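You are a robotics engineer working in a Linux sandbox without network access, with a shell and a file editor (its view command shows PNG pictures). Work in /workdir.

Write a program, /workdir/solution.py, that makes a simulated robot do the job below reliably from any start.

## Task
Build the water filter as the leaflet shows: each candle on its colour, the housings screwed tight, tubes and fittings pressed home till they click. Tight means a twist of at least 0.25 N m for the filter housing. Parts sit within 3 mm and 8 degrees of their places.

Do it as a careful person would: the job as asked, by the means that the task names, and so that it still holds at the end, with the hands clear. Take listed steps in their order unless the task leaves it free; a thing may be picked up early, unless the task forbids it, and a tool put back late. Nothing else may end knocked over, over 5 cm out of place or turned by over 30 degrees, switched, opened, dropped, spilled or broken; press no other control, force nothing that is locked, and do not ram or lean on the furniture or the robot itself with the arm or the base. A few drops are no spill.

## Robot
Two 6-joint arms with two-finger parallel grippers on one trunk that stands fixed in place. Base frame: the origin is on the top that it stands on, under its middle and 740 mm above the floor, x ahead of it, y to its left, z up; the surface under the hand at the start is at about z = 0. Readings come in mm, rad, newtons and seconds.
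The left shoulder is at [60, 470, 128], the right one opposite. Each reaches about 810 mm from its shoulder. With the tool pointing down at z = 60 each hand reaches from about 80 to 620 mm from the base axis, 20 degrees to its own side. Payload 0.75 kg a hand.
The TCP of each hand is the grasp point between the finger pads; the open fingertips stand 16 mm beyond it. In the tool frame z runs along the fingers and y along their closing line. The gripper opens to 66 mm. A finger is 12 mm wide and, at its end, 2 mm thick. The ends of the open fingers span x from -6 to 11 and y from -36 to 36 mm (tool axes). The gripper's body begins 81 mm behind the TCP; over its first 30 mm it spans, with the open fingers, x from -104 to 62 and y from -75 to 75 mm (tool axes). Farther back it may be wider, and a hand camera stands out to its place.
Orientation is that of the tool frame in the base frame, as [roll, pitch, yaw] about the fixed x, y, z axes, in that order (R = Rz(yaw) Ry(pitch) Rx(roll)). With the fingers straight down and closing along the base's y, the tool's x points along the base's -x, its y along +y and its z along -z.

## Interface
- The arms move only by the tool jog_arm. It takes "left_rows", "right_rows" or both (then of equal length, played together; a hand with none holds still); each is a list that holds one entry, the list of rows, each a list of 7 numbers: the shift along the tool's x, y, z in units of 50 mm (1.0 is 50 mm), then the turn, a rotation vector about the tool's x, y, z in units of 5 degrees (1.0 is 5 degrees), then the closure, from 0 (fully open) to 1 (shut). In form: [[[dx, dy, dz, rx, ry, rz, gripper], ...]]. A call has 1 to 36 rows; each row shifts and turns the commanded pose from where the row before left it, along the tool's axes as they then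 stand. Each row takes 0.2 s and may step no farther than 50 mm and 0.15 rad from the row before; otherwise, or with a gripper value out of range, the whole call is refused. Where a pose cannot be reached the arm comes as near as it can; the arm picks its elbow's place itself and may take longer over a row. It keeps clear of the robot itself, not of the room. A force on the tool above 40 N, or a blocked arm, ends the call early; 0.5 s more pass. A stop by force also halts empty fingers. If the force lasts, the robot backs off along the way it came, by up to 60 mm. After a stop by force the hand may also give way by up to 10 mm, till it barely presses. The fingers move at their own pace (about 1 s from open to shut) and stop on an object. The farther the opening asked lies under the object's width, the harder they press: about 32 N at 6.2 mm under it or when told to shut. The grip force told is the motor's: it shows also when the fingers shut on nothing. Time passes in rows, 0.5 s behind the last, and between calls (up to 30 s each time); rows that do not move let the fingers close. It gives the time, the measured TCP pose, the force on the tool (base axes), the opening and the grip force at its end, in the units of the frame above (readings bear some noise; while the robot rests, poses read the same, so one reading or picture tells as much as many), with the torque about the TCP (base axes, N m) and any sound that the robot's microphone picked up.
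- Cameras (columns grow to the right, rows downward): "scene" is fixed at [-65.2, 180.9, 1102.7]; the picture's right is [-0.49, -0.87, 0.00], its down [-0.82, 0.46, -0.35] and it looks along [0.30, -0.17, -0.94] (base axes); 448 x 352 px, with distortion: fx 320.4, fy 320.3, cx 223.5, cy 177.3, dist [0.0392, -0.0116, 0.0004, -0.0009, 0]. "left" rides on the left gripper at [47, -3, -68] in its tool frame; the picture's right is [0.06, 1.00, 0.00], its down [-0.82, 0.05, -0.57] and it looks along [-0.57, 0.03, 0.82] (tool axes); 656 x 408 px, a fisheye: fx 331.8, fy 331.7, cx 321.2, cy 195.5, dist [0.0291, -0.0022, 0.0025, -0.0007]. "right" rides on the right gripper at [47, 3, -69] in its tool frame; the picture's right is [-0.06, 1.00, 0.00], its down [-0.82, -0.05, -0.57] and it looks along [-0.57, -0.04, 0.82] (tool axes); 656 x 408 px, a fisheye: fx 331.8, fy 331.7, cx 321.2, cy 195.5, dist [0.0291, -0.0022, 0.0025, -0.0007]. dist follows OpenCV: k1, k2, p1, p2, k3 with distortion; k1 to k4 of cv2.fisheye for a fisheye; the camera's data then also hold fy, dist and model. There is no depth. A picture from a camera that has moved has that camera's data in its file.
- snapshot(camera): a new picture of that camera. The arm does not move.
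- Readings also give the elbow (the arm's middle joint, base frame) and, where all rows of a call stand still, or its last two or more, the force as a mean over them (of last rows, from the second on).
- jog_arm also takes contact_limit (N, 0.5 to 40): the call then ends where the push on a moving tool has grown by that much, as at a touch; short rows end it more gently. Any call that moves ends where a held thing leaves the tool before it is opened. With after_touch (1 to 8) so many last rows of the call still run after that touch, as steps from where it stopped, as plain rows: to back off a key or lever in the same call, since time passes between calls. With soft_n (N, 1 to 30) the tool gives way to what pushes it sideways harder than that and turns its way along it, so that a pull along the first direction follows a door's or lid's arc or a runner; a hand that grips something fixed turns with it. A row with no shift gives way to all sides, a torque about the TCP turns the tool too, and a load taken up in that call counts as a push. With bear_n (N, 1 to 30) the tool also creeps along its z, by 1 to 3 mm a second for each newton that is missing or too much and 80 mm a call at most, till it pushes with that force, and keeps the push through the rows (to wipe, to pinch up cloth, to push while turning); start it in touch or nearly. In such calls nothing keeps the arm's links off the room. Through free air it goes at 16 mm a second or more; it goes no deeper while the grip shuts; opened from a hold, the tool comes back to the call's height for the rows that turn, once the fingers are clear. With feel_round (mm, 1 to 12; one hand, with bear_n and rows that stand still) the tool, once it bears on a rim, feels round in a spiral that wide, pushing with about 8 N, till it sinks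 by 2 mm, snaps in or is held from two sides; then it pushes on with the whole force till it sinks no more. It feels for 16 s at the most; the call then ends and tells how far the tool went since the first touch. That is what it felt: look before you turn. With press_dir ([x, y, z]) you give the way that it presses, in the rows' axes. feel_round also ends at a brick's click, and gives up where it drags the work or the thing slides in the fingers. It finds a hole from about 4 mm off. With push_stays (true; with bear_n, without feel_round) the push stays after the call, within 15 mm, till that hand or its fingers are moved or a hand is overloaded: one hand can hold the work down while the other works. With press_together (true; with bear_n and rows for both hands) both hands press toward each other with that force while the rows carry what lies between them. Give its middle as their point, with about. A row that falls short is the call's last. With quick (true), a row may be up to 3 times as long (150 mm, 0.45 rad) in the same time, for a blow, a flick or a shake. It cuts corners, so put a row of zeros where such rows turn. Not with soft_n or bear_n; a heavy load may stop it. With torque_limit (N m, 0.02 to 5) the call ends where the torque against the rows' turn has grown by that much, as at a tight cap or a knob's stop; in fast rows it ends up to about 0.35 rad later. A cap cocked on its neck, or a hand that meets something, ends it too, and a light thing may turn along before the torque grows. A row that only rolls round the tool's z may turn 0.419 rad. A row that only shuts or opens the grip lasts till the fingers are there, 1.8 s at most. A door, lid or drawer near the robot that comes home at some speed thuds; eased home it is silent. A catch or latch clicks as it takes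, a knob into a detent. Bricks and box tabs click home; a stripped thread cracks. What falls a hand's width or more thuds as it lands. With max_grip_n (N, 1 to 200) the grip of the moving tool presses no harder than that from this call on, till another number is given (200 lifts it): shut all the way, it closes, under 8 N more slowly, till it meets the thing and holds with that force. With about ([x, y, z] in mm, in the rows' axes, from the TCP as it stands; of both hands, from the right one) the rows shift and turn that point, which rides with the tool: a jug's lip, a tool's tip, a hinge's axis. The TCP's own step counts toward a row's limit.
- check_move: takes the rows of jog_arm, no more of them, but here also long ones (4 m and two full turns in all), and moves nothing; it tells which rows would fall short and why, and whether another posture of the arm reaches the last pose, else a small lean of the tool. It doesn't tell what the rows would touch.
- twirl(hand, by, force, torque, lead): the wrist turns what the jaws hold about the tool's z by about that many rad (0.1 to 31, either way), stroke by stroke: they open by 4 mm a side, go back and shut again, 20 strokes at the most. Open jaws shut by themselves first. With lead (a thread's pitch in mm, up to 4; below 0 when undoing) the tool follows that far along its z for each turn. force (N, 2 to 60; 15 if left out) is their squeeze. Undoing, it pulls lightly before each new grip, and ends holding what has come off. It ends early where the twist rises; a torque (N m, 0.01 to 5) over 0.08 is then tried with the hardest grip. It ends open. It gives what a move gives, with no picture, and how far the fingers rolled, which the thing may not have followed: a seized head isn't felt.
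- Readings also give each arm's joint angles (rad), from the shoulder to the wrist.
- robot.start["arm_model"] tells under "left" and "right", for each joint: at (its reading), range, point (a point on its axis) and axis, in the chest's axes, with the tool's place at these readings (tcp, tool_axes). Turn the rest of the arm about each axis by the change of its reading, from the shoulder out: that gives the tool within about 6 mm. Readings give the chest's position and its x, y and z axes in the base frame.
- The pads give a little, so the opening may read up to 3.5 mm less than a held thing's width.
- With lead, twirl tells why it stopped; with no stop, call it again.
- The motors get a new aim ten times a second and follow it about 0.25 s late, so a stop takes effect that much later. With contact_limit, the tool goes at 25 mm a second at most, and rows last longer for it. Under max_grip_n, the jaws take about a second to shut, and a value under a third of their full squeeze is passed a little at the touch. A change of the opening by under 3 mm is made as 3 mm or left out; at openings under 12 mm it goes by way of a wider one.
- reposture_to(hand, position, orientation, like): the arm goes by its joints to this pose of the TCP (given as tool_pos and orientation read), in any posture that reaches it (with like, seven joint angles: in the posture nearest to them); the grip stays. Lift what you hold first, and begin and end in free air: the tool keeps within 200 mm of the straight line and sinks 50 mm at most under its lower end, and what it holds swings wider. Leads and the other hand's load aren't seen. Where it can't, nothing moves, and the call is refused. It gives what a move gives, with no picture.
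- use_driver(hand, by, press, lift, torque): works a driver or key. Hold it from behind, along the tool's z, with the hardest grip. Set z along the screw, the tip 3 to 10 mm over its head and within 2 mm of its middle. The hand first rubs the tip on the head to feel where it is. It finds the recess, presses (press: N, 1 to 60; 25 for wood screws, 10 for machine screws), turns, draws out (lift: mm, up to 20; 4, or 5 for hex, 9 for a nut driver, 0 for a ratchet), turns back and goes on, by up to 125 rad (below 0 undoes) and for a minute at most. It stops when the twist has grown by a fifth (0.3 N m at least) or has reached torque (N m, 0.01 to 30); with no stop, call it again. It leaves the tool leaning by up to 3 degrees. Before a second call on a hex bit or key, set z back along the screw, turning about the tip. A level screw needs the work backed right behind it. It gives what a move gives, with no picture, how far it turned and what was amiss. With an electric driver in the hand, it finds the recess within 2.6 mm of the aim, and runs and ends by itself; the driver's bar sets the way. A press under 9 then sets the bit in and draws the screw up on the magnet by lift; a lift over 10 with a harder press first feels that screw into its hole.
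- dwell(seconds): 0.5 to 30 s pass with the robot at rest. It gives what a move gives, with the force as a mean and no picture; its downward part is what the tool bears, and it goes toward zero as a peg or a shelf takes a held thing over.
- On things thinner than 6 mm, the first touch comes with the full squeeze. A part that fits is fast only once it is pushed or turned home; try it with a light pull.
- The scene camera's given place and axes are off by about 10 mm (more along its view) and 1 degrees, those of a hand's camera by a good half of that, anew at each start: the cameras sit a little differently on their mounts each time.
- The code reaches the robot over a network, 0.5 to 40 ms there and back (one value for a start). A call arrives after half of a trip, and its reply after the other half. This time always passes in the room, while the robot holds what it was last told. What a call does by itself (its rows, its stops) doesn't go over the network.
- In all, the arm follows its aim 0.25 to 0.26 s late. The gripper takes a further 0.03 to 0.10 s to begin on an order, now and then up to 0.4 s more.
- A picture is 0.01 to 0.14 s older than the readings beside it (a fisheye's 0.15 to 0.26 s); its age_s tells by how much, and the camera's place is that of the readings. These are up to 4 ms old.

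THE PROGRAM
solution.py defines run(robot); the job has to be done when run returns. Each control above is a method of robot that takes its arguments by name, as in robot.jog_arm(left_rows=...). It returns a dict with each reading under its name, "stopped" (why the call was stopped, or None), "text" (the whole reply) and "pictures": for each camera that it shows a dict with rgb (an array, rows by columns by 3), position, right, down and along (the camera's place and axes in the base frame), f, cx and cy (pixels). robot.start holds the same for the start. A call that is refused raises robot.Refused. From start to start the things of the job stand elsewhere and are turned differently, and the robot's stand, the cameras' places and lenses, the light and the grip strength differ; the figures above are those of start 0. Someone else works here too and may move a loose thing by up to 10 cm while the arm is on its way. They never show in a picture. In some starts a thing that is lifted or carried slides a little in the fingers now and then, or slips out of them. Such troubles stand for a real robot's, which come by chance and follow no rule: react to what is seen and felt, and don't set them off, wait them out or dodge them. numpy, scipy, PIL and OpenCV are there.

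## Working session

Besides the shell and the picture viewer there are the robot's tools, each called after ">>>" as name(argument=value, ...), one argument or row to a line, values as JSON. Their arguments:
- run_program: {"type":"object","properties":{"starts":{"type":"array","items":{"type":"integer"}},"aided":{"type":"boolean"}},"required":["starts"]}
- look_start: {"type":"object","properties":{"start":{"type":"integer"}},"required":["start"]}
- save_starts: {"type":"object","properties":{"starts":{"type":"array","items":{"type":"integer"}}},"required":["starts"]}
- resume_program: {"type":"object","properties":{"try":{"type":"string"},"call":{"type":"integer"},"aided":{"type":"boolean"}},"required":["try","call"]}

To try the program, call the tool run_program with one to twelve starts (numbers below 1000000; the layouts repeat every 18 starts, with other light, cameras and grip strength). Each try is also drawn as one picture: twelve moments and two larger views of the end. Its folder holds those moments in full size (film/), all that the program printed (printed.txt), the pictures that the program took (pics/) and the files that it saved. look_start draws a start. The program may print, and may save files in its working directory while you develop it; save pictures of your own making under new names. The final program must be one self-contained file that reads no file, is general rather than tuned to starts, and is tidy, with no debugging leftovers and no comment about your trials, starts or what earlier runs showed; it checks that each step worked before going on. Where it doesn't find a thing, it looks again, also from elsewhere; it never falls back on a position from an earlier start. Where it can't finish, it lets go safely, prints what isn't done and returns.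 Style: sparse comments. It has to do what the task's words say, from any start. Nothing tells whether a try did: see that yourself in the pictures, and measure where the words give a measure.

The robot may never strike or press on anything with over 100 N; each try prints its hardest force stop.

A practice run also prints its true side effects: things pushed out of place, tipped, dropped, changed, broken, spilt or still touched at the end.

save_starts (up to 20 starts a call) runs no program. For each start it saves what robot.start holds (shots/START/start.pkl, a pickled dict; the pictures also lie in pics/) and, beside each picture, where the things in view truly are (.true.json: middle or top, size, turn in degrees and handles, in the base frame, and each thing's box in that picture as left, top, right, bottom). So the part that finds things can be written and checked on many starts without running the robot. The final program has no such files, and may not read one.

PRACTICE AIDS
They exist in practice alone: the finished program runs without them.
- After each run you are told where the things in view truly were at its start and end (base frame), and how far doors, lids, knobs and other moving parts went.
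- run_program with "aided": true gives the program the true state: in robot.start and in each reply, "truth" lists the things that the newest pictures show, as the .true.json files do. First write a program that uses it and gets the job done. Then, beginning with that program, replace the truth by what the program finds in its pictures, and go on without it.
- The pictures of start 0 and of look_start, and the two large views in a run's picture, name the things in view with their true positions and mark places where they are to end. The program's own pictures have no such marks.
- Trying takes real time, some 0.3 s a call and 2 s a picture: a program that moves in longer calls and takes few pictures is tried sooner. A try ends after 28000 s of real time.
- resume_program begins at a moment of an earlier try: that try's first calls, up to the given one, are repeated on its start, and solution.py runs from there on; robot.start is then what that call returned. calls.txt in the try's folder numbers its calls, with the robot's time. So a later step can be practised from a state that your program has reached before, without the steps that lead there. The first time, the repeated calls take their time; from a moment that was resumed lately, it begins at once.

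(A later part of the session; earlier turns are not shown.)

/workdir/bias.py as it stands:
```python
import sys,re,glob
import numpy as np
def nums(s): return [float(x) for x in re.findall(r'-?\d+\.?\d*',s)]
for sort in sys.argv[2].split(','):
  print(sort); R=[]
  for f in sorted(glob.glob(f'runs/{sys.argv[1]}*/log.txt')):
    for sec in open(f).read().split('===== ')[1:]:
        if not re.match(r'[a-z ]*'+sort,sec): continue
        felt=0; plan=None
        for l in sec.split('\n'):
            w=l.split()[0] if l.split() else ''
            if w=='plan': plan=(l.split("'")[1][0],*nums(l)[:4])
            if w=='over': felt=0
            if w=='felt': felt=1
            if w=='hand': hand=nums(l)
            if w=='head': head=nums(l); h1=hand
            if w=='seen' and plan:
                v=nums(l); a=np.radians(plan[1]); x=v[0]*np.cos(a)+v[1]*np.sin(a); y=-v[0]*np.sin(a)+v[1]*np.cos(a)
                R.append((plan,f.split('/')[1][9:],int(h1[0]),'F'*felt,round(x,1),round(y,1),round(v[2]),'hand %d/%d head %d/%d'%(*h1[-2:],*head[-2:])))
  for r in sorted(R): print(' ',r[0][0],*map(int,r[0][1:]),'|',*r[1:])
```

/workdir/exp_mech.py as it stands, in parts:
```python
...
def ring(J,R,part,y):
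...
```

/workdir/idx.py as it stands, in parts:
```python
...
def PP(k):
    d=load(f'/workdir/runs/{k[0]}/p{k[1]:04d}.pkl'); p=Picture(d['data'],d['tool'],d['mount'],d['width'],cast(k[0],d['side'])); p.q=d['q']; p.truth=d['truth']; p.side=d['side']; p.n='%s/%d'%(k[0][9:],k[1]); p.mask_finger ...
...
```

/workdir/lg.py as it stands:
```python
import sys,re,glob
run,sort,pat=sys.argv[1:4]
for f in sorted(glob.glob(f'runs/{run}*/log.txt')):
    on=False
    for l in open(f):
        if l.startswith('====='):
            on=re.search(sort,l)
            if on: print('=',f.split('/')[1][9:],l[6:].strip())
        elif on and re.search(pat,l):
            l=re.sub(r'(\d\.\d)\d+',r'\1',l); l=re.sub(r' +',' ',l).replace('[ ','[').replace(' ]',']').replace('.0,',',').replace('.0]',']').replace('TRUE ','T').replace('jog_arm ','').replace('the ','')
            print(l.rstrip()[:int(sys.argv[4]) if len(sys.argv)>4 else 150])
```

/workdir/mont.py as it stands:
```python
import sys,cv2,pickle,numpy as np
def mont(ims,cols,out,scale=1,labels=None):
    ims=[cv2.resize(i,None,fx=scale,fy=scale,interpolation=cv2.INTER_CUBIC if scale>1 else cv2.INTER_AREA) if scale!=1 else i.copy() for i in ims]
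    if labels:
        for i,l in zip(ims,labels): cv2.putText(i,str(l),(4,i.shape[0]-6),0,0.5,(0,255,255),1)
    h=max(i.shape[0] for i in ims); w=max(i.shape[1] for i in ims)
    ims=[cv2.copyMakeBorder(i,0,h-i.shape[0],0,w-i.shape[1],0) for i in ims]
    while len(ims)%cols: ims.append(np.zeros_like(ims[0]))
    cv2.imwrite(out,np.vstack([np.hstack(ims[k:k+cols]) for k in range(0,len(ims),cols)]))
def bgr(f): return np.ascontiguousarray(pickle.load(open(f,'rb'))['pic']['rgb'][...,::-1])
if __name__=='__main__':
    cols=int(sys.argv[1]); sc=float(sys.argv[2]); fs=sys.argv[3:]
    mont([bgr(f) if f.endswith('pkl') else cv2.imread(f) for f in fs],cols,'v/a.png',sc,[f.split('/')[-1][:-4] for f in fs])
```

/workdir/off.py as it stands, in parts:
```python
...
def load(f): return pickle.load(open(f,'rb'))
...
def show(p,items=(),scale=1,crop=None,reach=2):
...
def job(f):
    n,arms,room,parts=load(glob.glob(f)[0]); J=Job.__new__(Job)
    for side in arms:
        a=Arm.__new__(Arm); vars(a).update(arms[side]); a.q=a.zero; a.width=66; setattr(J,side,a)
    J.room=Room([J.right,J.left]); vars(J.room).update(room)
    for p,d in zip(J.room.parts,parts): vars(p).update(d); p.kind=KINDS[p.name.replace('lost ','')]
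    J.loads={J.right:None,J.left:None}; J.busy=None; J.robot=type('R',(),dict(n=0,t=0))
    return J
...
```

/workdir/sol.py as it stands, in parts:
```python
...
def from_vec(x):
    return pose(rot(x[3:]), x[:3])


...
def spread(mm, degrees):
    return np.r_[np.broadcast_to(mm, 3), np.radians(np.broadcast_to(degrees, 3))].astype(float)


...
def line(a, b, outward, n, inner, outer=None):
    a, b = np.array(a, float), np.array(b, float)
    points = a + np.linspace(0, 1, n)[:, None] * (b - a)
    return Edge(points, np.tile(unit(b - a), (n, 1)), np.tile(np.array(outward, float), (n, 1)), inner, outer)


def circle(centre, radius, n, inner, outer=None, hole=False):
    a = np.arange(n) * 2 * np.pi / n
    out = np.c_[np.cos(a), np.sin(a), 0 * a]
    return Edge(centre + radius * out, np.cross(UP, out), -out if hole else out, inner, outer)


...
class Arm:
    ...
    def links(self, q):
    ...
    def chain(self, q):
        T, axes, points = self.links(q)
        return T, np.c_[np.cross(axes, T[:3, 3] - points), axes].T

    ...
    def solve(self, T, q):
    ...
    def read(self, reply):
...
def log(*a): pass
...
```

```bash
cd /workdir && export OMP_NUM_THREADS=1 && cat > fr.py <<'E'
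from off import *
import sys
def series(run):
    J=job(sorted(glob.glob(f'runs/{run}/s0*.pkl'))[0]); C=load(f'runs/{run}/calls.pkl'); out={'left':[],'right':[]}
    for n,f1,f2,kw,r in C:
        side=list(kw)[0].split('_')[0]; a=getattr(J,side); a.heard=''; a.read(r)
        rows=np.array(kw[side+'_rows'][0]); D=np.eye(4)
        for x in rows: D=D@from_vec(x[:6]*spread(50,5))
        out[side].append(dict(n=n,f1=f1,f2=f2,opt=[k for k in kw if 'rows' not in k],rows=rows,D=D,q=a.q,t=r['t'],stopped=r['stopped'],force=a.force,torque=a.torque))
    return J,out
if __name__=='__main__':
    J,S=series(sys.argv[1]); side=sys.argv[2]; a=getattr(J,side); lo,hi=map(int,sys.argv[3:5]); S=S[side]
    np.set_printoptions(precision=1,formatter={'float':lambda x:'%6.1f'%x})
    for p,c in zip(S,S[1:]):
        if lo<=c['n']<=hi:
            T=a.chain(p['q'])[0]; qc=a.solve(T@c['D'],c['q'])
            print(c['n'],'%-7s'%(c['f2'] if c['f1']=='drive' else c['f1'])[:7],len(c['rows']),'%.2f'%(c['t']-p['t']),'cmd',1000*(qc-p['q']),'got',1000*(c['q']-p['q']),'F',c['force'])
E
python3 fr.py 028_start41 left 838 852; python3 fr.py 028_start41 left 905 922;
```

```text
838 travel  11 2.80 cmd [ 632.1  344.2 -567.2 -299.9  209.1  835.8] got [ 635.1  337.2 -589.0 -330.7  219.0  845.8] F [   0.2   -1.2    3.3]
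839 move    1 0.80 cmd [ -10.0    5.1   21.5   29.4  -30.5  -16.2] got [  -5.1    6.6   17.8   24.9  -23.5   -8.8] F [  -0.6   -0.2    3.1]
840 look    1 0.70 cmd [  -0.0   -0.0    0.0   -0.0   -0.0    0.0] got [  -1.1    0.5    0.2    2.3   -0.4   -0.5] F [  -0.5   -0.1    2.4]
842 settle  1 0.90 cmd [  -0.0   -0.0   25.3  -25.7  -28.6   32.8] got [  -0.1    1.7   18.9  -22.7  -24.4   23.6] F [  -0.6   -2.3    3.0]
843 settle  1 0.80 cmd [   0.0    3.2   -0.0   13.6    7.1  -11.4] got [   0.1    1.5    5.5    8.0    1.2   -0.5] F [  -0.7    0.8    2.2]
844 settle  2 0.90 cmd [   0.1  -18.8    0.3  -11.5  -10.0    0.3] got [  -0.4    2.1    0.1   -5.4   -7.2   -3.8] F [   0.9  -11.2   -0.4]
845 settle  1 0.80 cmd [  -0.0   -4.8    0.0   11.3    6.4    9.9] got [   0.0   -0.3    1.0    7.0    2.6    2.9] F [   1.5  -10.8   -2.0]
846 settle  1 0.70 cmd [   0.0   -5.1    0.0  -11.8   -5.5    0.2] got [  -0.0   -3.4    1.5   -6.9    2.1    2.2] F [   3.3   -9.7   -2.5]
847 settle  1 0.70 cmd [  -0.0   -2.3   -0.0   10.9   -5.2   -9.8] got [   0.1   -3.4   -1.4    0.4   -6.0   -0.6] F [   3.9  -11.6   -0.9]
848 settle  2 1.00 cmd [  -0.1   17.8    0.0    2.6    6.4   -1.4] got [  -0.2   -2.3    8.6    8.9   -8.3   -2.2] F [   1.3   -6.1    1.3]
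849 settle  1 0.70 cmd [  -0.0    0.0    0.0  -15.0    0.3   11.8] got [  -0.1    1.6   -2.7  -14.4   10.2    4.2] F [  -0.7    2.4   -0.3]
850 move    4 1.40 cmd [  -4.5   10.0   17.3   25.9  -17.0  -20.8] got [  -1.9    0.2   13.5   19.5  -22.7   -5.7] F [  -0.2   -1.7    3.1]
851 push    5 18.30 cmd [   0.0   -0.0    0.0   -0.0   -0.0    0.0] got [  -7.6   22.9   20.1    6.1  -51.0  -19.0] F [  -6.7   13.7   10.4]
852 look    1 0.80 cmd [   0.0    0.0   -0.0    0.0    0.0    0.0] got [   0.1    0.3   -0.5    0.0    0.2    0.0] F [  -8.1   12.6   11.1]
905 move    7 2.00 cmd [   0.5  -70.9  -73.1  -25.8  114.8   42.9] got [   0.3  -48.0  -58.2  -22.5  112.2   30.7] F [  -0.3    0.4   -4.8]
906 travel  8 2.20 cmd [ 397.8  174.2 -346.8 -129.4  162.6  594.7] got [ 402.1  158.6 -369.5 -150.0  166.4  603.8] F [   0.4   -0.8    2.8]
907 move    3 1.20 cmd [ -51.0   20.4    7.3   15.8  -15.7  -43.4] got [ -47.6   21.4   14.4   17.1  -12.9  -38.0] F [  -6.0    8.8   -0.8]
908 look    1 0.70 cmd [  -0.0   -0.0    0.0   -0.0   -0.0   -0.0] got [   0.2   -0.1    0.5   -0.0   -0.4    0.2] F [  -6.2    8.4   -0.8]
910 move    4 1.50 cmd [  54.7   13.2  -42.1  -34.5   38.5   59.9] got [  46.4   12.5  -36.8  -27.0   38.4   49.3] F [  -5.5   12.5   -1.5]
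911 settle  2 1.00 cmd [   0.1    0.1   46.0   -2.7  -31.0    2.2] got [   2.3   -0.9   31.6   -9.6  -33.3    5.4] F [   0.8   -0.8    3.4]
912 settle  1 0.70 cmd [  -0.0   -0.0    0.0    9.5    8.1    0.0] got [   0.8    0.8    2.0    3.5    6.3    1.1] F [   1.0   -0.8    2.8]
913 settle  2 1.00 cmd [   0.1  -17.9    0.3  -11.9   -8.8    2.1] got [  -0.1    1.7   -1.4   -2.4    0.7   -1.3] F [   1.0   -0.6   -1.3]
914 settle  1 0.70 cmd [  -0.0   -2.6    0.0   -1.4   -3.9    2.2] got [   0.2   -0.2    0.9   -7.7  -11.4    1.4] F [   5.1   -9.6    0.7]
915 settle  1 0.80 cmd [  -0.0   -2.9    0.1   13.8   10.6    1.1] got [  -0.2    0.6    1.9   11.1    4.8    6.5] F [   7.1  -12.8   -0.7]
916 settle  1 0.70 cmd [   0.1   -0.1  -20.9  -12.8    8.7  -15.5] got [   0.4   -2.1   -9.5   -3.9   16.9   -9.5] F [  -0.6    0.7   -5.0]
917 settle  2 1.00 cmd [   0.1   21.4    0.2   -1.7  -11.2   14.6] got [  -0.4    1.3   -7.5   -7.8   -4.0    7.6] F [  -5.5   12.1   -1.1]
918 settle  1 0.70 cmd [   0.0    5.4    0.0   14.8    9.0  -13.3] got [   0.1    1.8    1.8   14.4   -2.3   -4.6] F [  -3.0    6.8    1.6]
919 move    5 1.80 cmd [ -11.9    5.9   25.6    4.4  -18.7   -8.1] got [  -4.2    3.0   21.4    6.7  -22.4  -11.6] F [  -2.5    2.0    1.6]
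920 move    2 0.90 cmd [  -0.8    6.7    2.6  -10.2   -4.7   12.8] got [   0.5    7.9   -2.0   -4.6    1.0    2.7] F [  -2.8    3.9    0.7]
921 look    1 0.80 cmd [  -0.0   -0.0    0.0    0.0   -0.0   -0.0] got [  -0.0    0.1    0.2    0.0   -0.3   -0.0] F [  -2.8    4.8    1.7]
```

```bash
cd /workdir && export OMP_NUM_THREADS=1 && cat > fr2.py <<'E'
from fr import *
rec=[]
for d in sorted(glob.glob('runs/028*')):
    run=d.split('/')[1]; J,SS=series(run)
    for side,S in SS.items():
        a=getattr(J,side)
        for c in S: c['tau']=a.chain(c['q'])[1].T@np.r_[c['force'],1000*c['torque']]/1000
        for p,c in zip(S,S[1:]):
            qc=a.solve(a.chain(p['q'])[0]@c['D'],c['q'])
            rec.append(dict(run=run,side=side,n=c['n'],f=c['f2'] if c['f1']=='drive' else c['f1'],rows=len(c['rows']),dt=c['t']-p['t'],cmd=1000*(qc-p['q']) if qc is not None else np.full(6,np.nan),got=1000*(c['q']-p['q']),tau0=p['tau'],tau=c['tau'],q=c['q'],F=c['force'],R=c['rows']))
pickle.dump(rec,open('fr.pkl','wb'))
E
python3 fr2.py; cat > fr3.py <<'E'
from off import *
import matplotlib; 
E
python3 -c "import matplotlib; print(matplotlib.__version__)"
```

```text
Traceback (most recent call last):
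  File "<string>", line 1, in <module>
    import matplotlib; print(matplotlib.__version__)
    ^^^^^^^^^^^^^^^^^
ModuleNotFoundError: No module named 'matplotlib'
```

```bash
cd /workdir && export OMP_NUM_THREADS=1 && cat > plot.py <<'E'
import numpy as np,cv2
def scat(x,y,xr,yr,title='',size=(330,260),col=None,g=5,gy=None):
    im=np.full((size[1],size[0],3),255,np.uint8); gy=gy or g
    X=lambda v:int((v-xr[0])/(xr[1]-xr[0])*size[0]); Y=lambda v:int((yr[1]-v)/(yr[1]-yr[0])*size[1])
    for v in np.arange(np.ceil(xr[0]/g)*g,xr[1],g): cv2.line(im,(X(v),0),(X(v),999),(150,)*3 if abs(v)<1e-9 else (225,)*3)
    for v in np.arange(np.ceil(yr[0]/gy)*gy,yr[1],gy): cv2.line(im,(0,Y(v)),(999,Y(v)),(150,)*3 if abs(v)<1e-9 else (225,)*3)
    for i,(a,b) in enumerate(zip(x,y)):
        if np.isfinite(a+b): cv2.circle(im,(X(a),Y(b)),1,(200,0,0) if col is None else col[i],-1)
    cv2.putText(im,title,(3,13),0,.45,(0,0,0)); cv2.rectangle(im,(0,0),(size[0]-1,size[1]-1),0); return im
E
cat > fr3.py <<'E'
from off import *
from plot import scat
rec=load('fr.pkl'); R=[r for r in rec if r['f']=='settle' and np.abs(r['cmd']).max()<30]
print(len(R),len(rec)); g=lambda k:np.array([r[k] for r in R]); cmd,got,t0,t1=g('cmd'),g('got'),g('tau0'),g('tau')
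ims=[]
for j in range(6):
    s=(4,4,4,1,1,1)[j]; ims.append(scat((cmd-got)[:,j],(t1-t0)[:,j],(-25,25),(-s,s),'J%d dtau vs dslack'%(j+1),gy=s/4))
for j in range(6):
    s=(3,3,3,.6,.6,.6)[j]; ims.append(scat(got[:,j],t1[:,j],(-15,15),(-s,s),'J%d tau vs got'%(j+1),gy=s/3))
mont(ims,3,'v/a.png')
E
python3 fr3.py
```

```text
1949 9670
```

View /workdir/v/a.png

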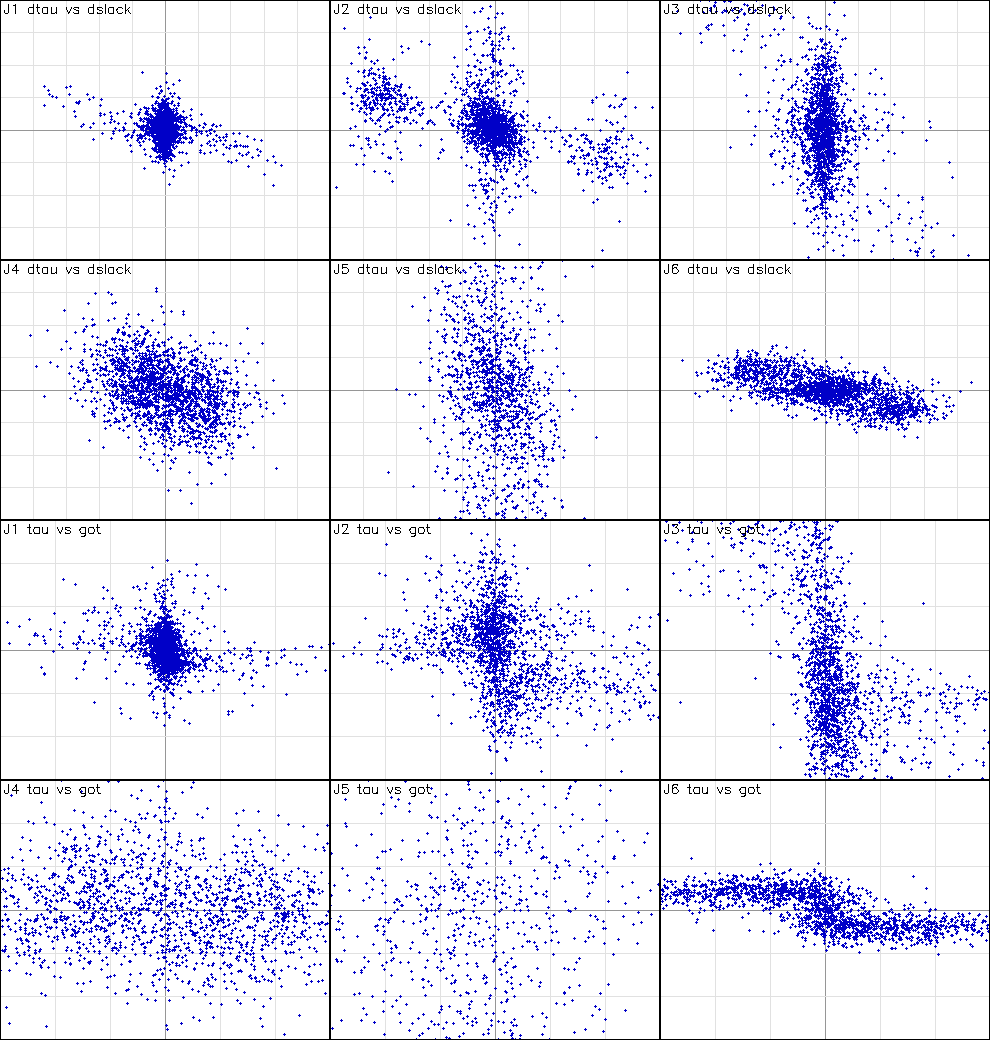

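```bash
cd /workdir && export OMP_NUM_THREADS=1 && python3 - <<'E'
s=open('fr2.py').read()
s=s.replace("for c in S: c['tau']=a.chain(c['q'])[1].T@np.r_[c['force'],1000*c['torque']]/1000","""for c in S:
            T,ax,pt=a.links(c['q']); c['tau']=np.r_[np.cross(ax[:3],pt[4]-pt[:3])@c['force']/1000,ax[3:]@c['torque']]""")
open('fr2.py','w').write(s)
E
python3 fr2.py; python3 fr3.py
```

```text
1949 9670
```

View /workdir/v/a.png

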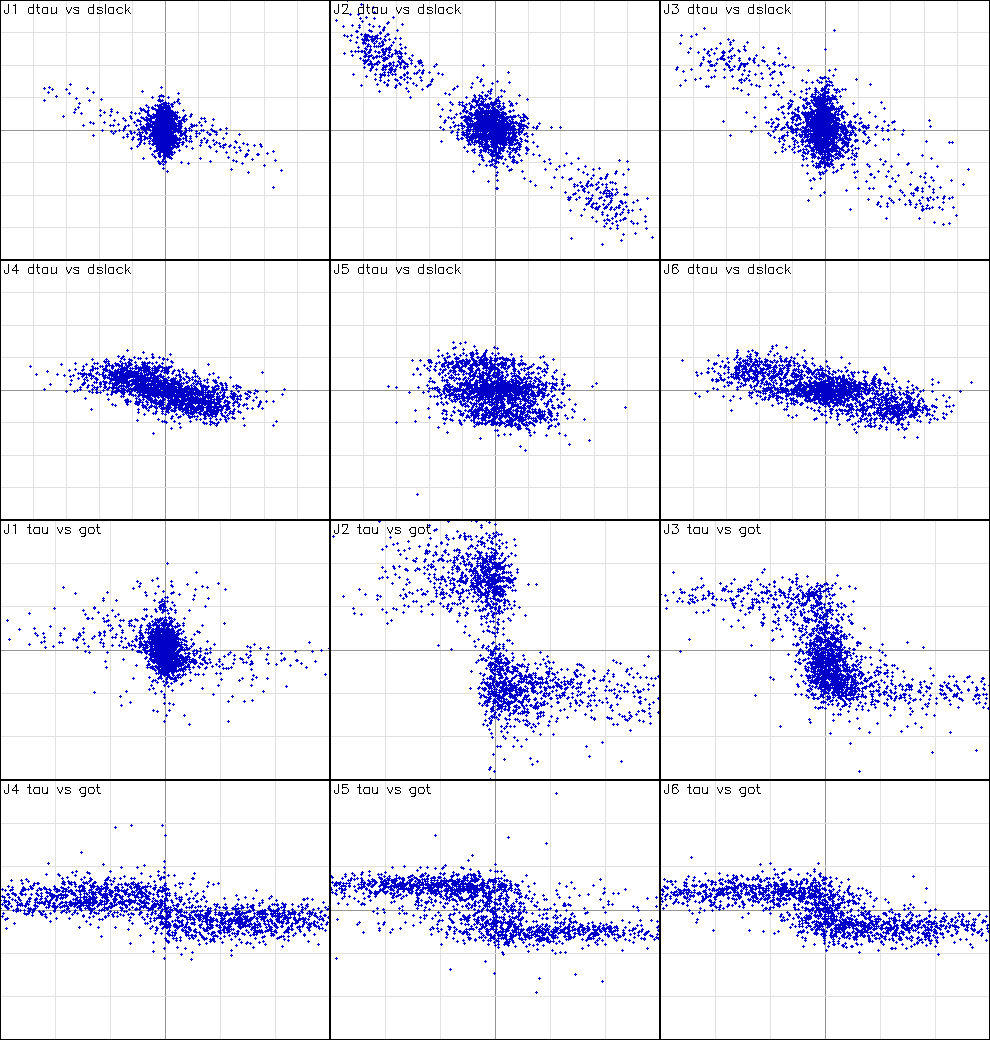

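```bash
cd /workdir && export OMP_NUM_THREADS=1 && cat > fr3.py <<'E'
from off import *
from plot import scat
rec=load('fr.pkl'); ims=[]
for j in range(6):
    x=[];y=[];c=[]
    for p,r in zip(rec,rec[1:]):
        if r['f']=='settle' and p['f'] in('settle','move') and np.abs(r['cmd']).max()<45 and abs(p['got'][j])>4:
            s=np.sign(p['got'][j]); x.append(s*r['cmd'][j]); y.append(s*r['got'][j]); c.append((200,0,0) if s>0 else (0,0,220))
    x,y=np.array(x),np.array(y); ims.append(scat(x,y,(-35,25),(-20,20),'J%d got vs cmd'%(j+1),(400,300),c))
    rev=y<-3; fw=x>4; z=np.abs(x)<.6
    print(j+1,'rev',np.median((x-y)[rev]).round(1),np.std((x-y)[rev]).round(1),'fw',np.median((x-y)[fw]).round(1),np.std((x-y)[fw]).round(1),'zero',np.mean(y[z]).round(1),np.std(y[z]).round(1))
mont(ims,3,'v/a.png')
L=np.array([r['got']*np.sign(p['got']) for p,r in zip(rec,rec[1:]) if r['f']=='look' and p['f']=='move']); print(L.mean(0),L.std(0))
E
python3 fr3.py
```

```text
1 rev -9.1 3.5 fw 1.2 3.1 zero 1.0 1.7
2 rev -14.2 4.1 fw -0.9 3.2 zero 1.8 1.8
3 rev -14.2 5.5 fw -0.0 3.6 zero 1.8 2.4
4 rev -4.4 3.6 fw 0.9 4.5 zero 2.1 3.2
5 rev -1.2 3.9 fw 0.1 4.2 zero 1.4 3.6
6 rev -7.3 4.7 fw -2.5 4.5 zero 2.9 3.8
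[0.15 0.43 0.59 0.31 0.72 0.22] [0.73 0.87 1.32 1.29 1.54 1.44]
```

View /workdir/v/a.png

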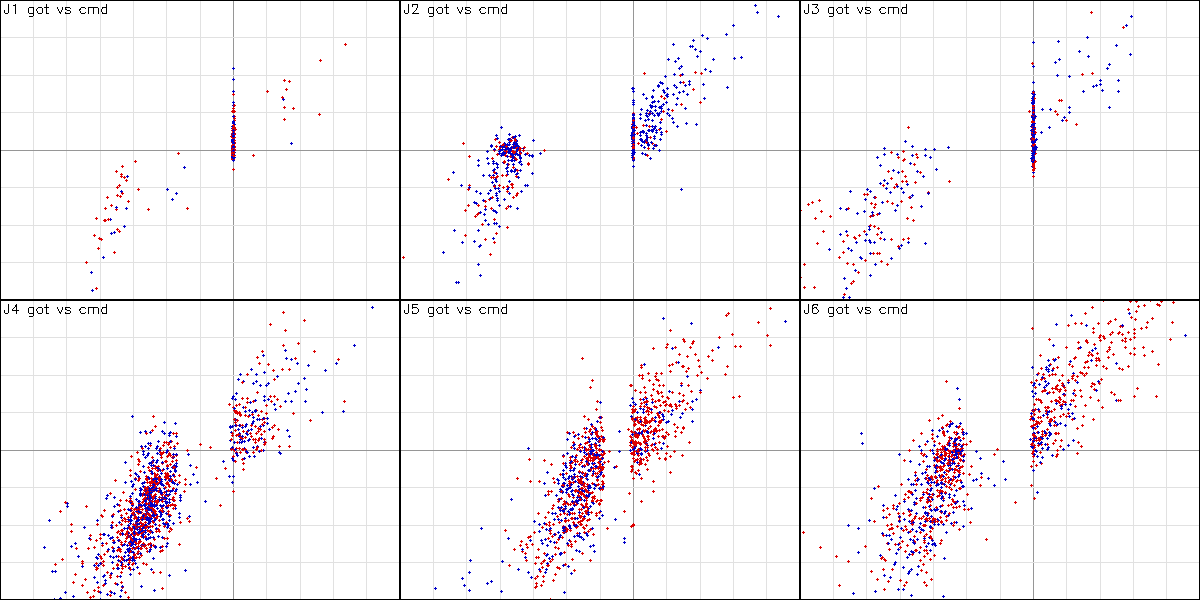

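```bash
cd /workdir && export OMP_NUM_THREADS=1 && cat > fr4.py <<'E'
from off import *
rec=load('fr.pkl'); X=[]
for o,p,r in zip(rec,rec[1:],rec[2:]):
    if all(c['f']=='settle' and np.abs(c['cmd']).max()<30 for c in (p,r)):
        e=lambda c,b:(c['got']-c['cmd']+np.array([4.5,7,7,2.2,.6,3.6])*(np.sign(c['cmd'])-np.sign(b['cmd'])))[3:]
        X.append(np.r_[e(p,o),e(r,p),r['rows']])
X=np.array(X); print([np.corrcoef(X[:,k],X[:,k+3])[0,1].round(2) for k in range(3)],[X[X[:,6]==n,3:6].std(0) for n in (1,2)])
for n in range(1,9):
    v=[(r['got']-r['cmd'])[4] for r in rec if r['f']=='move' and r['rows']==n and np.abs(r['cmd']).max()<200]; print(n,len(v),1.48*np.median(np.abs(v-np.median(v))))
E
python3 fr4.py; python3 lg.py 028_start37 ring '' 170 | head -70
```

```text
[np.float64(-0.34), np.float64(-0.27), np.float64(-0.24)] [array([4.18, 4.08, 5.06]), array([4.2 , 5.19, 4.67])]
1 104 6.076680757533485
2 225 4.339130915067551
3 195 5.660545838875413
4 342 5.460890911095871
5 454 5.795047833308036
6 96 7.013690668362973
7 71 5.653298411565631
8 18 4.793870748667007
= 37 ring 61 69.7
 plan ('right', 30, 60, 0, 0, (3.7, -26.1), 0.2, 1.4)
 track 67 [-0.9 -2.0 1.3 -0.0 -0.2 0.] 95 98
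 track 70 [-0.1 -0.5 0.2 0.0 0.0 0.] 83 83
 at [-1.1 -0.1 -0.2 0.0 -0.3 0]
 width 3.4 16.5
 hand 78 [-0.3 0.2 -0.3 -0.2 -0.0 -1.4] 60 62
 head [1.4 -0.4 -0.5 0.0 0.0 -0] 56 110
 hook 79 [2.0 -2.9 18.6 6.9 3.4 0.1] [-0.4 0.8 0.] [0.3 0.9 3.6]
 hook 80 [0.9 -3.7 13.2 6.8 3.8 -0.6] [-0.4 0.8 0.] [0.3 -0.2 5.]
 hook 82 [-0.6 0.6 11.3 6.8 4.0 0.3] [-0.4 0.8 0.] [2.2 -3.6 4.1]
 head [1.2 -0.2 -0.4 0.0 0.0 0] 103 161
 AFTER ring 87 [0.0 -0.3 9.8 11.2 14.8 0.1] 80 87 T[286, -82] z[27, 56] tilt 19 yaw -41.0
 head [0.3 -0.6 -0.2 -0.1 -0.0 -0] 144 166
 nudge [-1.1 0.8 4.9 -0.3 -0.6 0.3] [1.5 0.6 9.1] T[286, -82] z[30, 52] tilt 15 yaw -41.0
 nudge [-1.0 1.0 5.4 -0.4 -0.6 0.2] [0.1 -3.7 15.2] T[286, -82] z[30, 51] tilt 14 yaw -41.0
 nudge [-0.2 2.0 7.3 -0.7 -0.8 0.2] [-0.2 1.1 18.7] T[285, -81] z[40, 48] tilt 3 yaw -40.0
 head [0.6 -0.7 0.1 -0.1 -0.0 -0] 166 217
 AFTER ring 106 [-2.3 5.3 2.4 -2.9 -4.3 0.4] 51 74 T[278, -78] z[29, 56] tilt 22 yaw -34.0
 confirm 109 [1.6 2.2 -0.2 -7.3 -3.5 2.6] 73 120
 plan ('right', -30, 60, -8, 0, (3.7, -26.1), 65.1, 1.4)
 track 112 [-2.3 -3.5 0.2 0.0 0.0 0.] 37 94
 track 115 [0.3 -0.3 0.2 0.0 0.0 0.] 37 85
 #118 t=129 stopped in row 2 (right hand): force on tool passed its limit at 41 N (readings are from after stop) []
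 at [0.0 0.3 -12.0 0.1 -0.9 0]
 TROUBLE 118 hand does not get to ring
 confirm 124 [4.0 -2.3 0.3 -3.6 0.6 -3.9] 93 120
 plan ('right', -15, 60, -8, 0, (3.7, -26.1), 68.8, 1.4)
 track 127 [-1.7 -1.9 1.2 -0.0 0.0 0.] 55 96
 track 130 [0.4 -0.1 1.5 -0.2 0.0 0.] 76 83
 at [-1.6 1.7 -9.1 -0.1 -1.2 0.3]
 TROUBLE 135 hand does not get to ring
FAILED install ('ring',) ring could not be fitted
STATE 142
= 37 ring 142 157.6
 #146 t=162 check_move ['every row is in reach']
 #147 t=162 check_move ['every row is in reach']
 plan ('right', 0, 45, 0, 0, (3.7, -26.1), 0.1, 1.4)
 track 150 [-0.9 -1.9 1.3 -0.0 -0.0 0.] 98 102
 track 153 [-0.0 -0.8 -0.2 0.0 -0.0 0.] 82 82
 at [-0.0 -0.3 0.4 -0.0 -0.4 -0]
 width 3.4 15.8
 hand 161 [-0.0 0.2 0.0 0.0 0.4 -0.1] 63 63
 head [1.2 -0.1 0.6 -0.0 -0.1 -0.1] 77 122
 hook 163 [-0.5 -3.3 18.8 8.4 -0.1 -0.2] [0.0 1. 0.] [-0.3 1.6 3.3]
 hook 165 [-0.1 -2.8 11.8 8.5 0.4 0.2] [0.0 1. 0.] [-0.6 0.3 5.2]
 hook 170 [-0.0 -0.0 13.4 7.9 0.1 -0.1] [0.0 1. 0.] [-3.5 -11.2 -1.7]
 head [1.0 0.0 0.4 0.0 -0.0 -0.1] 203 255
 AFTER ring 175 [-0.0 -0.6 9.4 17.6 5.9 0] 81 89 T[292, -172] z[29, 54] tilt 19 yaw -36.0
 head [0.5 -0.0 0.1 0.0 0.0 -0] 181 235
 nudge [0.9 0.1 6.5 -0.0 -0.2 -0] [1.2 -0.9 13.4] T[291, -172] z[30, 50] tilt 13 yaw -35.0
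 nudge [1.0 0.3 6.8 -0.5 -0.3 0] [0.1 -4.8 19.9] T[291, -171] z[31, 50] tilt 12 yaw -36.0
 nudge [1.0 0.9 7.5 -0.6 -0.4 0.3] [-6.1 -13.2 32.5] T[291, -171] z[31, 49] tilt 11 yaw -36.0
 head [0.7 -0.3 0.3 -0.0 0.0 -0] 174 202
 AFTER ring 190 [-0.2 0.6 8.5 9.0 5.6 -0] 70 77 T[291, -171] z[32, 49] tilt 11 yaw -36.0
 head [0.7 -0.2 0.4 -0.0 0.0 -0.1] 191 222
 nudge [0.7 -0.2 7.6 0.1 -0.2 -0.1] [2.4 0.7 7.7] T[291, -171] z[33, 49] tilt 11 yaw -36.0
 nudge [1.7 0.3 11. 0.1 -0.3 -0.1] [-0.5 -5.8 10.1] T[290, -171] z[30, 48] tilt 10 yaw -37.0
 nudge [1.5 0.2 11.1 -0.1 -0.1 0.5] [-1.9 -8.4 21.4] T[290, -171] z[30, 48] tilt 10 yaw -37.0
 head [0.9 -0.5 0.3 -0.0 -0.0 -0.1] 219 234
 AFTER ring 202 [-0.2 0.6 6.7 8.5 -4.3 0.1] 68 78 T[291, -171] z[30, 47] tilt 10 yaw -37.0
 head [0.9 -0.1 0.4 0.0 -0.1 -0.1] 156 191
 nudge [0.0 1.8 8.6 -0.0 -0.1 0] [0. 0.5 4.4] T[291, -171] z[30, 47] tilt 10 yaw -37.0
 nudge [-3.8 2.2 12.6 0. -0.2 -0.2] [-3.6 -7.9 0.7] T[291, -171] z[29, 42] tilt 7 yaw -38.0
 nudge [-2.9 1.3 18.4 -0.0 0.4 -0.1] [-2.2 -1. 2.1] T[291, -171] z[30, 34] tilt 0 yaw -38.0
 head [1.0 0.0 0.3 0.0 -0.1 -0.1] 173 222
 AFTER ring 218 [0.1 0.0 0.3 -0.3 -0.4 -0] 33 35 T[291, -171] z[30, 34] tilt 0 yaw -38.0
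STATE 219
= 37 ring 219 237.7
 plan ('right', 0, 30, 0, 0, (3.7, 26.1), 0, 1.4)
```

```bash
cd /workdir && export OMP_NUM_THREADS=1
cat > rg.py <<'E'
import sys,re,glob
import numpy as np
def nums(s): return [float(x) for x in re.findall(r'-?\d+\.?\d*',s)]
R=[]
for f in sorted(glob.glob(f'runs/{sys.argv[1]}*/log.txt')):
    for sec in open(f).read().split('===== ring')[1:]:
        sec=sec.split('=====')[0]; H=re.findall(r' hook .*',sec)[:3]; A=re.search(r' AFTER ring.*',sec)
        if len(H)<3 or not A: continue
        v=[np.array(nums(h)) for h in H]; a=nums(A[0]); g=v[2][7:9]; l=np.array([-g[1],g[0]]); tilt=np.hypot(*a[4:6]); ok=a[3]<2.5 and tilt<6
        R.append((ok,round(v[2][1:3]@g,1),round(v[2][1:3]@l,1),round(v[2][3],1),'tilt %.0f %.0f'%(-v[2][4:6]@l,v[2][4:6]@g),'F %.0f %.0f'%(v[2][10:12]@g,v[2][12]),'n%d'%(v[2][0]-v[1][0]),'' if ok else 'end %.0f dir %.0f'%(tilt,np.degrees(np.arctan2(a[4:6]@g,-(a[4:6]@l)))),'%s/%d'%(f.split('/')[1][9:],a[0])))
for r in sorted(R): print('+' if r[0] else '-',*r[1:])
E
python3 rg.py '02[578]'
```

```text
- -1.8 0.1 11.6 tilt 6 -0 F -1 8 n5 end 12 dir -3 26/95
- -1.1 -0.6 10.9 tilt 6 0 F 10 7 n5 end 15 dir 17 21/96
- -0.9 -0.3 13.0 tilt 8 0 F -0 1 n5 end 12 dir 8 47/94
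- -0.1 -0.2 13.0 tilt 8 -0 F 11 -4 n5 end 21 dir -6 25/155
- -0.1 0.0 13.5 tilt 8 0 F -11 -2 n5 end 19 dir 19 37/175
- -0.1 0.8 12.5 tilt 8 0 F -1 -4 n5 end 13 dir 12 44/181
- 0.0 -0.6 12.0 tilt 8 0 F -8 -4 n5 end 8 dir 7 29/119
- 0.0 -0.2 12.4 tilt 9 1 F 11 -3 n5 end 17 dir -68 43/153
- 0.1 -0.7 11.8 tilt 8 -0 F -14 -3 n5 end 6 dir 7 41/124
- 0.1 -0.4 11.7 tilt 8 0 F -10 -4 n5 end 16 dir 4 40/124
- 0.1 0.2 12.4 tilt 8 -0 F 3 -2 n5 end 8 dir 5 16/125
- 0.1 0.3 12.8 tilt 8 -0 F -1 -4 n5 end 9 dir 7 39/191
- 0.2 -0.4 12.2 tilt 8 -0 F -2 2 n5 end 13 dir 64 46/218
- 0.2 -0.4 12.5 tilt 6 -0 F -5 -1 n3 end 18 dir -46 27/171
- 0.2 -0.2 12.6 tilt 8 0 F -8 -4 n5 end 7 dir -12 29/183
- 0.2 -0.1 12.4 tilt 6 -0 F 9 7 n4 end 18 dir -18 28/123
- 0.2 0.2 12.4 tilt 6 -0 F -7 4 n5 end 17 dir -17 26/162
- 0.3 -0.0 10.6 tilt 8 -0 F 7 1 n5 end 18 dir -45 25/94
- 0.3 0.4 12.0 tilt 8 -0 F 7 -2 n5 end 9 dir -9 20/127
- 0.3 0.4 12.5 tilt 8 -0 F 1 -3 n5 end 8 dir 6 25/222
- 0.4 -0.8 11.7 tilt 8 0 F -5 -5 n5 end 9 dir -25 19/137
- 0.4 -0.4 12.0 tilt 6 -0 F -4 2 n1 end 19 dir -119 26/205
- 0.4 0.4 11.3 tilt 8 0 F 2 -3 n5 end 15 dir 4 44/130
- 0.5 -0.3 12.1 tilt 8 0 F -2 -2 n5 end 8 dir 16 42/117
- 0.5 0.1 12.9 tilt 6 0 F -9 0 n2 end 9 dir -53 23/120
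- 0.5 0.4 11.0 tilt 6 0 F -0 5 n2 end 18 dir -24 28/184
- 0.5 0.5 11.4 tilt 8 0 F 0 -2 n5 end 7 dir 34 43/215
- 0.6 -0.3 13.3 tilt 8 -0 F -7 -3 n5 end 8 dir -4 22/261
- 0.6 -0.3 13.3 tilt 8 0 F -5 -4 n5 end 9 dir -3 46/262
- 0.6 -0.1 12.1 tilt 9 -0 F 9 -2 n5 end 13 dir -25 39/91
- 0.7 0.2 12.6 tilt 8 0 F 6 0 n2 end 10 dir -26 15/89
- 0.8 -0.4 12.6 tilt 8 -1 F -6 -3 n4 end 10 dir -22 37/250
- 0.8 -0.3 12.8 tilt 8 -1 F -3 -1 n5 end 9 dir -18 42/173
- 0.8 -0.2 12.4 tilt 9 0 F 2 1 n2 end 11 dir -38 22/87
- 0.8 0.0 10.4 tilt 9 -0 F 7 -1 n5 end 20 dir -48 43/94
- 0.8 0.2 11.2 tilt 8 0 F 2 -2 n3 end 12 dir 18 15/168
- 0.8 0.3 11.4 tilt 8 0 F -4 4 n2 end 19 dir 26 37/87
- 0.9 -0.2 11.4 tilt 8 0 F -0 4 n2 end 20 dir 46 45/91
- 1.0 0.3 11.6 tilt 8 1 F -1 1 n3 end 9 dir 55 39/139
- 1.0 0.4 11.1 tilt 8 -0 F 1 -3 n3 end 11 dir -19 17/95
- 1.3 -0.5 12.0 tilt 8 -0 F 2 3 n4 end 19 dir 47 19/90
- 1.4 -0.5 11.1 tilt 6 0 F -7 2 n5 end 15 dir 157 27/99
+ -0.9 0.7 12.6 tilt 6 0 F -2 6 n5  24/157
+ -0.1 0.2 11.3 tilt 8 0 F -6 0 n5  38/94
+ 0.0 -0.1 12.2 tilt 8 1 F -6 -1 n5  38/162
+ 0.1 -0.4 11.8 tilt 8 -0 F -9 -2 n5  41/172
+ 0.2 0.3 13.1 tilt 8 -0 F 0 -4 n5  48/166
+ 0.3 -0.1 11.8 tilt 8 -0 F 9 -4 n5  48/131
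+ 0.3 0.0 12.0 tilt 8 -0 F 2 -4 n5  18/159
+ 0.4 -0.4 12.9 tilt 8 0 F 5 -5 n5  47/153
+ 0.4 -0.3 11.4 tilt 8 -0 F -8 -1 n5  29/89
+ 0.4 -0.3 11.9 tilt 6 -1 F 10 -1 n1  23/90
+ 0.4 -0.1 12.2 tilt 8 0 F 9 -3 n5  16/176
+ 0.4 -0.0 11.8 tilt 8 -0 F 9 0 n5  20/90
+ 0.5 -0.6 11.8 tilt 8 0 F -12 -3 n5  41/95
+ 0.5 -0.3 12.0 tilt 6 0 F 5 1 n4  28/94
+ 0.5 -0.2 12.6 tilt 6 -0 F 6 0 n2  24/126
+ 0.6 -0.6 10.8 tilt 8 0 F -8 -3 n5  15/137
+ 0.6 -0.4 11.8 tilt 8 0 F -7 0 n5  40/186
+ 0.6 0.1 13.1 tilt 6 -0 F -5 -1 n3  27/229
+ 0.7 -0.4 11.7 tilt 8 -0 F 4 -2 n5  48/94
+ 0.7 -0.3 12.1 tilt 6 -0 F 5 -2 n2  21/142
+ 0.7 -0.1 11.7 tilt 8 0 F -1 1 n3  45/190
+ 0.7 0.2 12.7 tilt 6 0 F 6 4 n3  21/172
+ 0.7 0.3 12.1 tilt 8 -0 F -6 0 n4  18/92
+ 0.8 -0.3 12.0 tilt 8 -0 F 4 -4 n2  18/126
+ 0.8 -0.3 12.8 tilt 8 -0 F -3 -1 n4  40/94
+ 0.8 -0.1 10.8 tilt 8 -0 F 9 -4 n3  20/178
+ 0.8 0.4 11.4 tilt 8 -0 F 1 -3 n5  19/200
+ 0.9 -0.5 11.7 tilt 8 0 F 6 -2 n5  44/96
+ 0.9 -0.4 12.4 tilt 9 -0 F -0 -2 n4  16/92
+ 0.9 -0.1 10.1 tilt 6 -0 F -1 5 n4  23/175
+ 0.9 0.1 10.8 tilt 8 -1 F 1 2 n2  17/152
+ 1.0 -0.9 11.6 tilt 8 -0 F 2 -2 n5  38/128
+ 1.0 -0.4 11.2 tilt 8 0 F 9 -0 n5  45/158
+ 1.0 -0.2 10.5 tilt 8 0 F 6 -1 n4  47/187
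+ 1.0 0.1 10.3 tilt 6 0 F -8 1 n4  24/97
+ 1.1 0.1 11.5 tilt 8 0 F -1 -2 n2  42/87
+ 1.2 -0.3 11.4 tilt 8 -0 F -8 -3 n3  17/182
```

```bash
cd /workdir && export OMP_NUM_THREADS=1 && cat > rn.py <<'E'
import sys,re,glob
import numpy as np
def nums(s): return [float(x) for x in re.findall(r'-?\d+\.?\d*',s)]
for f in sorted(glob.glob(f'runs/{sys.argv[1]}*/log.txt')):
    for sec in open(f).read().split('===== ring')[1:]:
        sec=sec.split('=====')[0]
        if 'nudge' not in sec: continue
        out=f.split('/')[1][9:]
        for l in sec.split('\n'):
            if l.startswith(' AFTER'):
                a=nums(l); t=np.hypot(*a[4:6]); o=np.array([-a[5],a[4]])/t
                out+='\n   %d: t%.0f hi%.1f o%.1f >'%(a[0],t,32.8+a[3]+26.2*np.sin(np.radians(t)),a[1:3]@o-2*np.sin(np.radians(t))) if a[3]>2.4 or t>6 else ' HOME'
            if l.startswith(' nudge'):
                a=nums(l); out+=' (z%.1f F%.0f t%.0f)'%(55-a[2],a[8],a[13] if len(a)>13 else -1)
        print(out.replace('\n  ','',1))
E
python3 rn.py 028
```

```text
37 87: t19 hi51.0 o-0.9 > (z50.1 F9 t15) (z49.6 F15 t14) (z47.6 F19 t3)
   106: t5 hi37.6 o-5.2 >
37 175: t19 hi50.6 o-1.2 > (z48.5 F13 t13) (z48.2 F20 t12) (z47.5 F32 t11)
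   190: t11 hi46.2 o0.3 > (z47.4 F8 t11) (z44.0 F10 t10) (z43.9 F21 t10)
   202: t10 hi44.0 o0.1 > (z46.4 F4 t10) (z42.3 F1 t7) (z36.6 F2 t0) HOME
37 250: t10 hi45.3 o-0.0 > (z44.5 F2 t8) (z44.0 F5 t0) (z39.0 F11 t0) HOME
39 91: t13 hi47.4 o-0.4 > (z47.2 F4 t10) (z43.6 F3 t10) (z41.9 F13 t9) HOME
39 139: t9 hi45.1 o0.2 > (z44.5 F3 t9) (z43.8 F2 t0) (z43.6 F19 t0) HOME
39 191: t9 hi43.9 o0.0 > (z47.1 F3 t9) (z44.5 F10 t0) (z44.4 F26 t0) HOME
40 124: t16 hi49.7 o-1.1 > (z48.6 F12 t13) (z48.4 F20 t12) (z48.2 F0 t11)
   137: t4 hi43.5 o0.1 > (z45.0 F4 t0) (z44.5 F10 t0) (z44.3 F19 t0) HOME
41 124: t6 hi42.3 o0.2 > (z46.5 F3 t8) (z44.0 F6 t0) (z44.0 F13 t0) HOME
42 117: t8 hi42.8 o-0.1 > (z44.6 F2 t9) (z44.1 F10 t8) (z37.5 F3 t0) HOME
42 173: t9 hi44.5 o0.1 > (z45.5 F5 t9) (z44.1 F7 t0) (z44.0 F18 t0) HOME
43 94: t20 hi51.5 o-1.5 > (z46.3 F6 t10) (z44.4 F3 t9) (z44.4 F15 t10)
   107: t10 hi44.0 o0.3 > (z49.6 F2 t10) (z45.5 F5 t9) (z44.4 F14 t0) HOME
43 153: t17 hi49.2 o-0.9 > (z47.0 F2 t10) (z44.4 F6 t9) (z44.3 F18 t9)
   169: t9 hi43.2 o-0.0 > (z45.6 F3 t9) (z44.0 F4 t8) (z37.4 F4 t0) HOME
43 215: t7 hi42.4 o0.2 > (z44.4 F4 t7) (z44.3 F3 t0) (z44.2 F20 t0) HOME
44 130: t15 hi48.4 o-0.7 > (z44.9 F4 t10) (z44.5 F7 t0) (z44.5 F21 t0) HOME
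44 181: t13 hi47.2 o-0.4 > (z46.0 F4 t10) (z44.8 F9 t11) (z42.7 F20 t10) HOME
45 91: t20 hi51.6 o-1.2 > (z48.7 F10 t11) (z47.0 F10 t12) (z44.5 F18 t11)
   107: t10 hi44.8 o0.1 > (z46.3 F2 t9) (z41.0 F3 t0) (z39.6 F10 t0) HOME
46 218: t13 hi47.2 o-0.3 > (z44.7 F3 t0) (z44.2 F8 t0) (z44.2 F17 t0) HOME
46 262: t9 hi45.4 o-0.0 > (z45.4 F4 t9) (z44.7 F10 t10) (z44.6 F22 t10)
   274: t9 hi44.3 o-0.2 > (z44.5 F3 t8) (z44.2 F7 t0) (z44.2 F22 t0) HOME
47 94: t12 hi46.6 o-0.7 > (z48.3 F13 t12) (z48.2 F14 t12) (z47.9 F23 t11)
   107: t3 hi40.3 o0.6 > (z45.5 F4 t8) (z43.5 F1 t0) (z39.8 F5 t0) HOME
```

```bash
cd /workdir && export OMP_NUM_THREADS=1
python3 lg.py 028_start42 housing '' 170 | head -40; python3 lg.py 028_start37 housing 'seen|TROU|plan|track' 170 | tail -24;  python3 lg.py 028_start39 'slide' '' 170 | head -8; python3 lg.py 028_start39 'housing' '' 170 | head -12
```

```text
= 42 housing 410 456.6
 plan ('right', 60, 60, 8, 0, (1, 0), 0.2, 0.2)
 track 416 [-0.0 1.2 -1.0 0.2 -0.1 0.] 83 120
 track 419 [-0.1 0.5 -0.1 0.0 0.1 -0.] 96 125
 at [1.0 -0.0 0.2 -0.6 0.4 0.1]
 width 53.9 29.1
 #423 t=472 stopped in row 6 (right hand): held thing left tool ['heard: thud']
 TROUBLE 423 right arm met something on its way
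 confirm 427 [-4.9 2.3 -0.5 3.3 2.6 0.1] 47 171
 not seen 427 [367.3 -168.5]
 confirm 430 [-4.2 0.7 1.7 -0.8 -0.6 0.4] 16 93
 not seen 430 [287.3 -168.5]
 confirm 433 [-3.6 3.4 0.0 3.0 3.3 0.3] 20 117
 not seen 433 [447.3 -168.5]
 confirm 436 [1.8 0.3 1.2 0.7 0.1 -0.2] 22 117
 not seen 436 [367.3 -88.5]
 confirm 439 [-0.9 0.7 0. 0.7 0.7 16.] 11 69
 not seen 439 [367.3 -248.5]
 not seen 442 [430 -180]
 not seen 445 [230 -180]
 not seen 448 [430 20]
 not seen 451 [430 -380]
 not seen 454 [230 20]
 not seen 457 [230 -380]
 not seen 460 [430 160]
 not seen 463 [230 160]
 not seen 466 [430 -540]
 not seen 469 [230 -540]
 TROUBLE 469 no housing is found
 not seen 473 [430 -180]
 not seen 476 [230 -180]
 not seen 479 [430 -380]
 not seen 482 [230 -380]
 not seen 485 [430 20]
 not seen 488 [230 20]
 not seen 491 [430 -540]
 not seen 494 [230 -540]
 not seen 497 [430 160]
 not seen 500 [230 160]
 TROUBLE 500 no housing is found
 track 568 [0.3 -1.3 0.2 -0.1 0.2 0.] 75 111
 track 571 [-0.7 -0.3 1.5 -0.1 0.1 0.] 74 79
= 37 housing 652 752.1
 plan ('right', 15, 45, 0, 0, (1, 0), 0, 0.1)
 track 658 [-0.4 -0.9 0.4 -0.0 0.3 -0.] 67 85
 track 661 [0.1 -0.5 -0.2 0.0 0.1 0.] 90 94
= 37 housing 744 890.5
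 not seen 747 [430 -180]
 not seen 750 [230 -180]
 not seen 753 [430 -380]
 not seen 756 [230 -380]
 not seen 759 [430 20]
 not seen 762 [230 20]
 not seen 765 [430 -540]
 not seen 768 [230 -540]
 not seen 771 [430 160]
 not seen 774 [230 160]
 TROUBLE 774 no housing is found
 not seen 777 [430 -180]
 not seen 780 [230 -180]
 not seen 783 [430 -380]
 plan ('right', 30, 45, 0, 0, (1, 0), 0, 0.1)
 track 789 [-0.3 -1.6 0.0 -0.0 0.2 0.] 79 96
 track 792 [-0.2 -0.3 -0.0 0.0 0.1 0.] 78 91
= 39 slide 309
 not seen 312 [430 -180]
 not seen 315 [230 -180]
 not seen 318 [430 -380]
 not seen 321 [230 -380]
 not seen 324 [430 20]
 not seen 327 [230 20]
 not seen 330 [430 -540]
= 39 housing 480 543.8
 plan ('right', 30, 60, 0, 0, (1, 0), 0, 0.1)
 track 486 [7.5 1.1 0. -0.0 0. 0.] 12 112
 TROUBLE 486 housing is not where it was
 plan ('right', 75, 60, 0, 0, (1, 0), 0.3, 0.1)
 track 495 [0.4 -0. 0.5 -0.1 -0.1 -0.] 74 102
 track 498 [0.1 -0.1 0.1 0.0 0.0 -0.] 82 114
 at [-0.7 1.0 0.0 0.2 -0.1 0.2]
 width 53.2 31.5
 hand 508 [1.0 -0.0 0.2 0.1 -0.3 0] 79 91
 head [-0.0 -0.3 0.1 -0. 0. 0] 60 81
 hand 514 [0.4 0.0 0.3 0.0 -0.6 -0.] 60 86
```

```bash
cd /workdir && export OMP_NUM_THREADS=1 && cat > sh.py <<'E'
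from idx import *
import sys
def pic(a):
    s,n=a.split('/'); return PP((sorted(glob.glob('runs/*_start'+s))[-1][5:],int(n)))
if __name__=='__main__': mont([show(pic(a)) for a in sys.argv[2:]],int(sys.argv[1]),'v/a.png')
E
python3 sh.py 2 42/442 42/451 37/753 39/486 39/330 39/333
```

```text
(no output)
```

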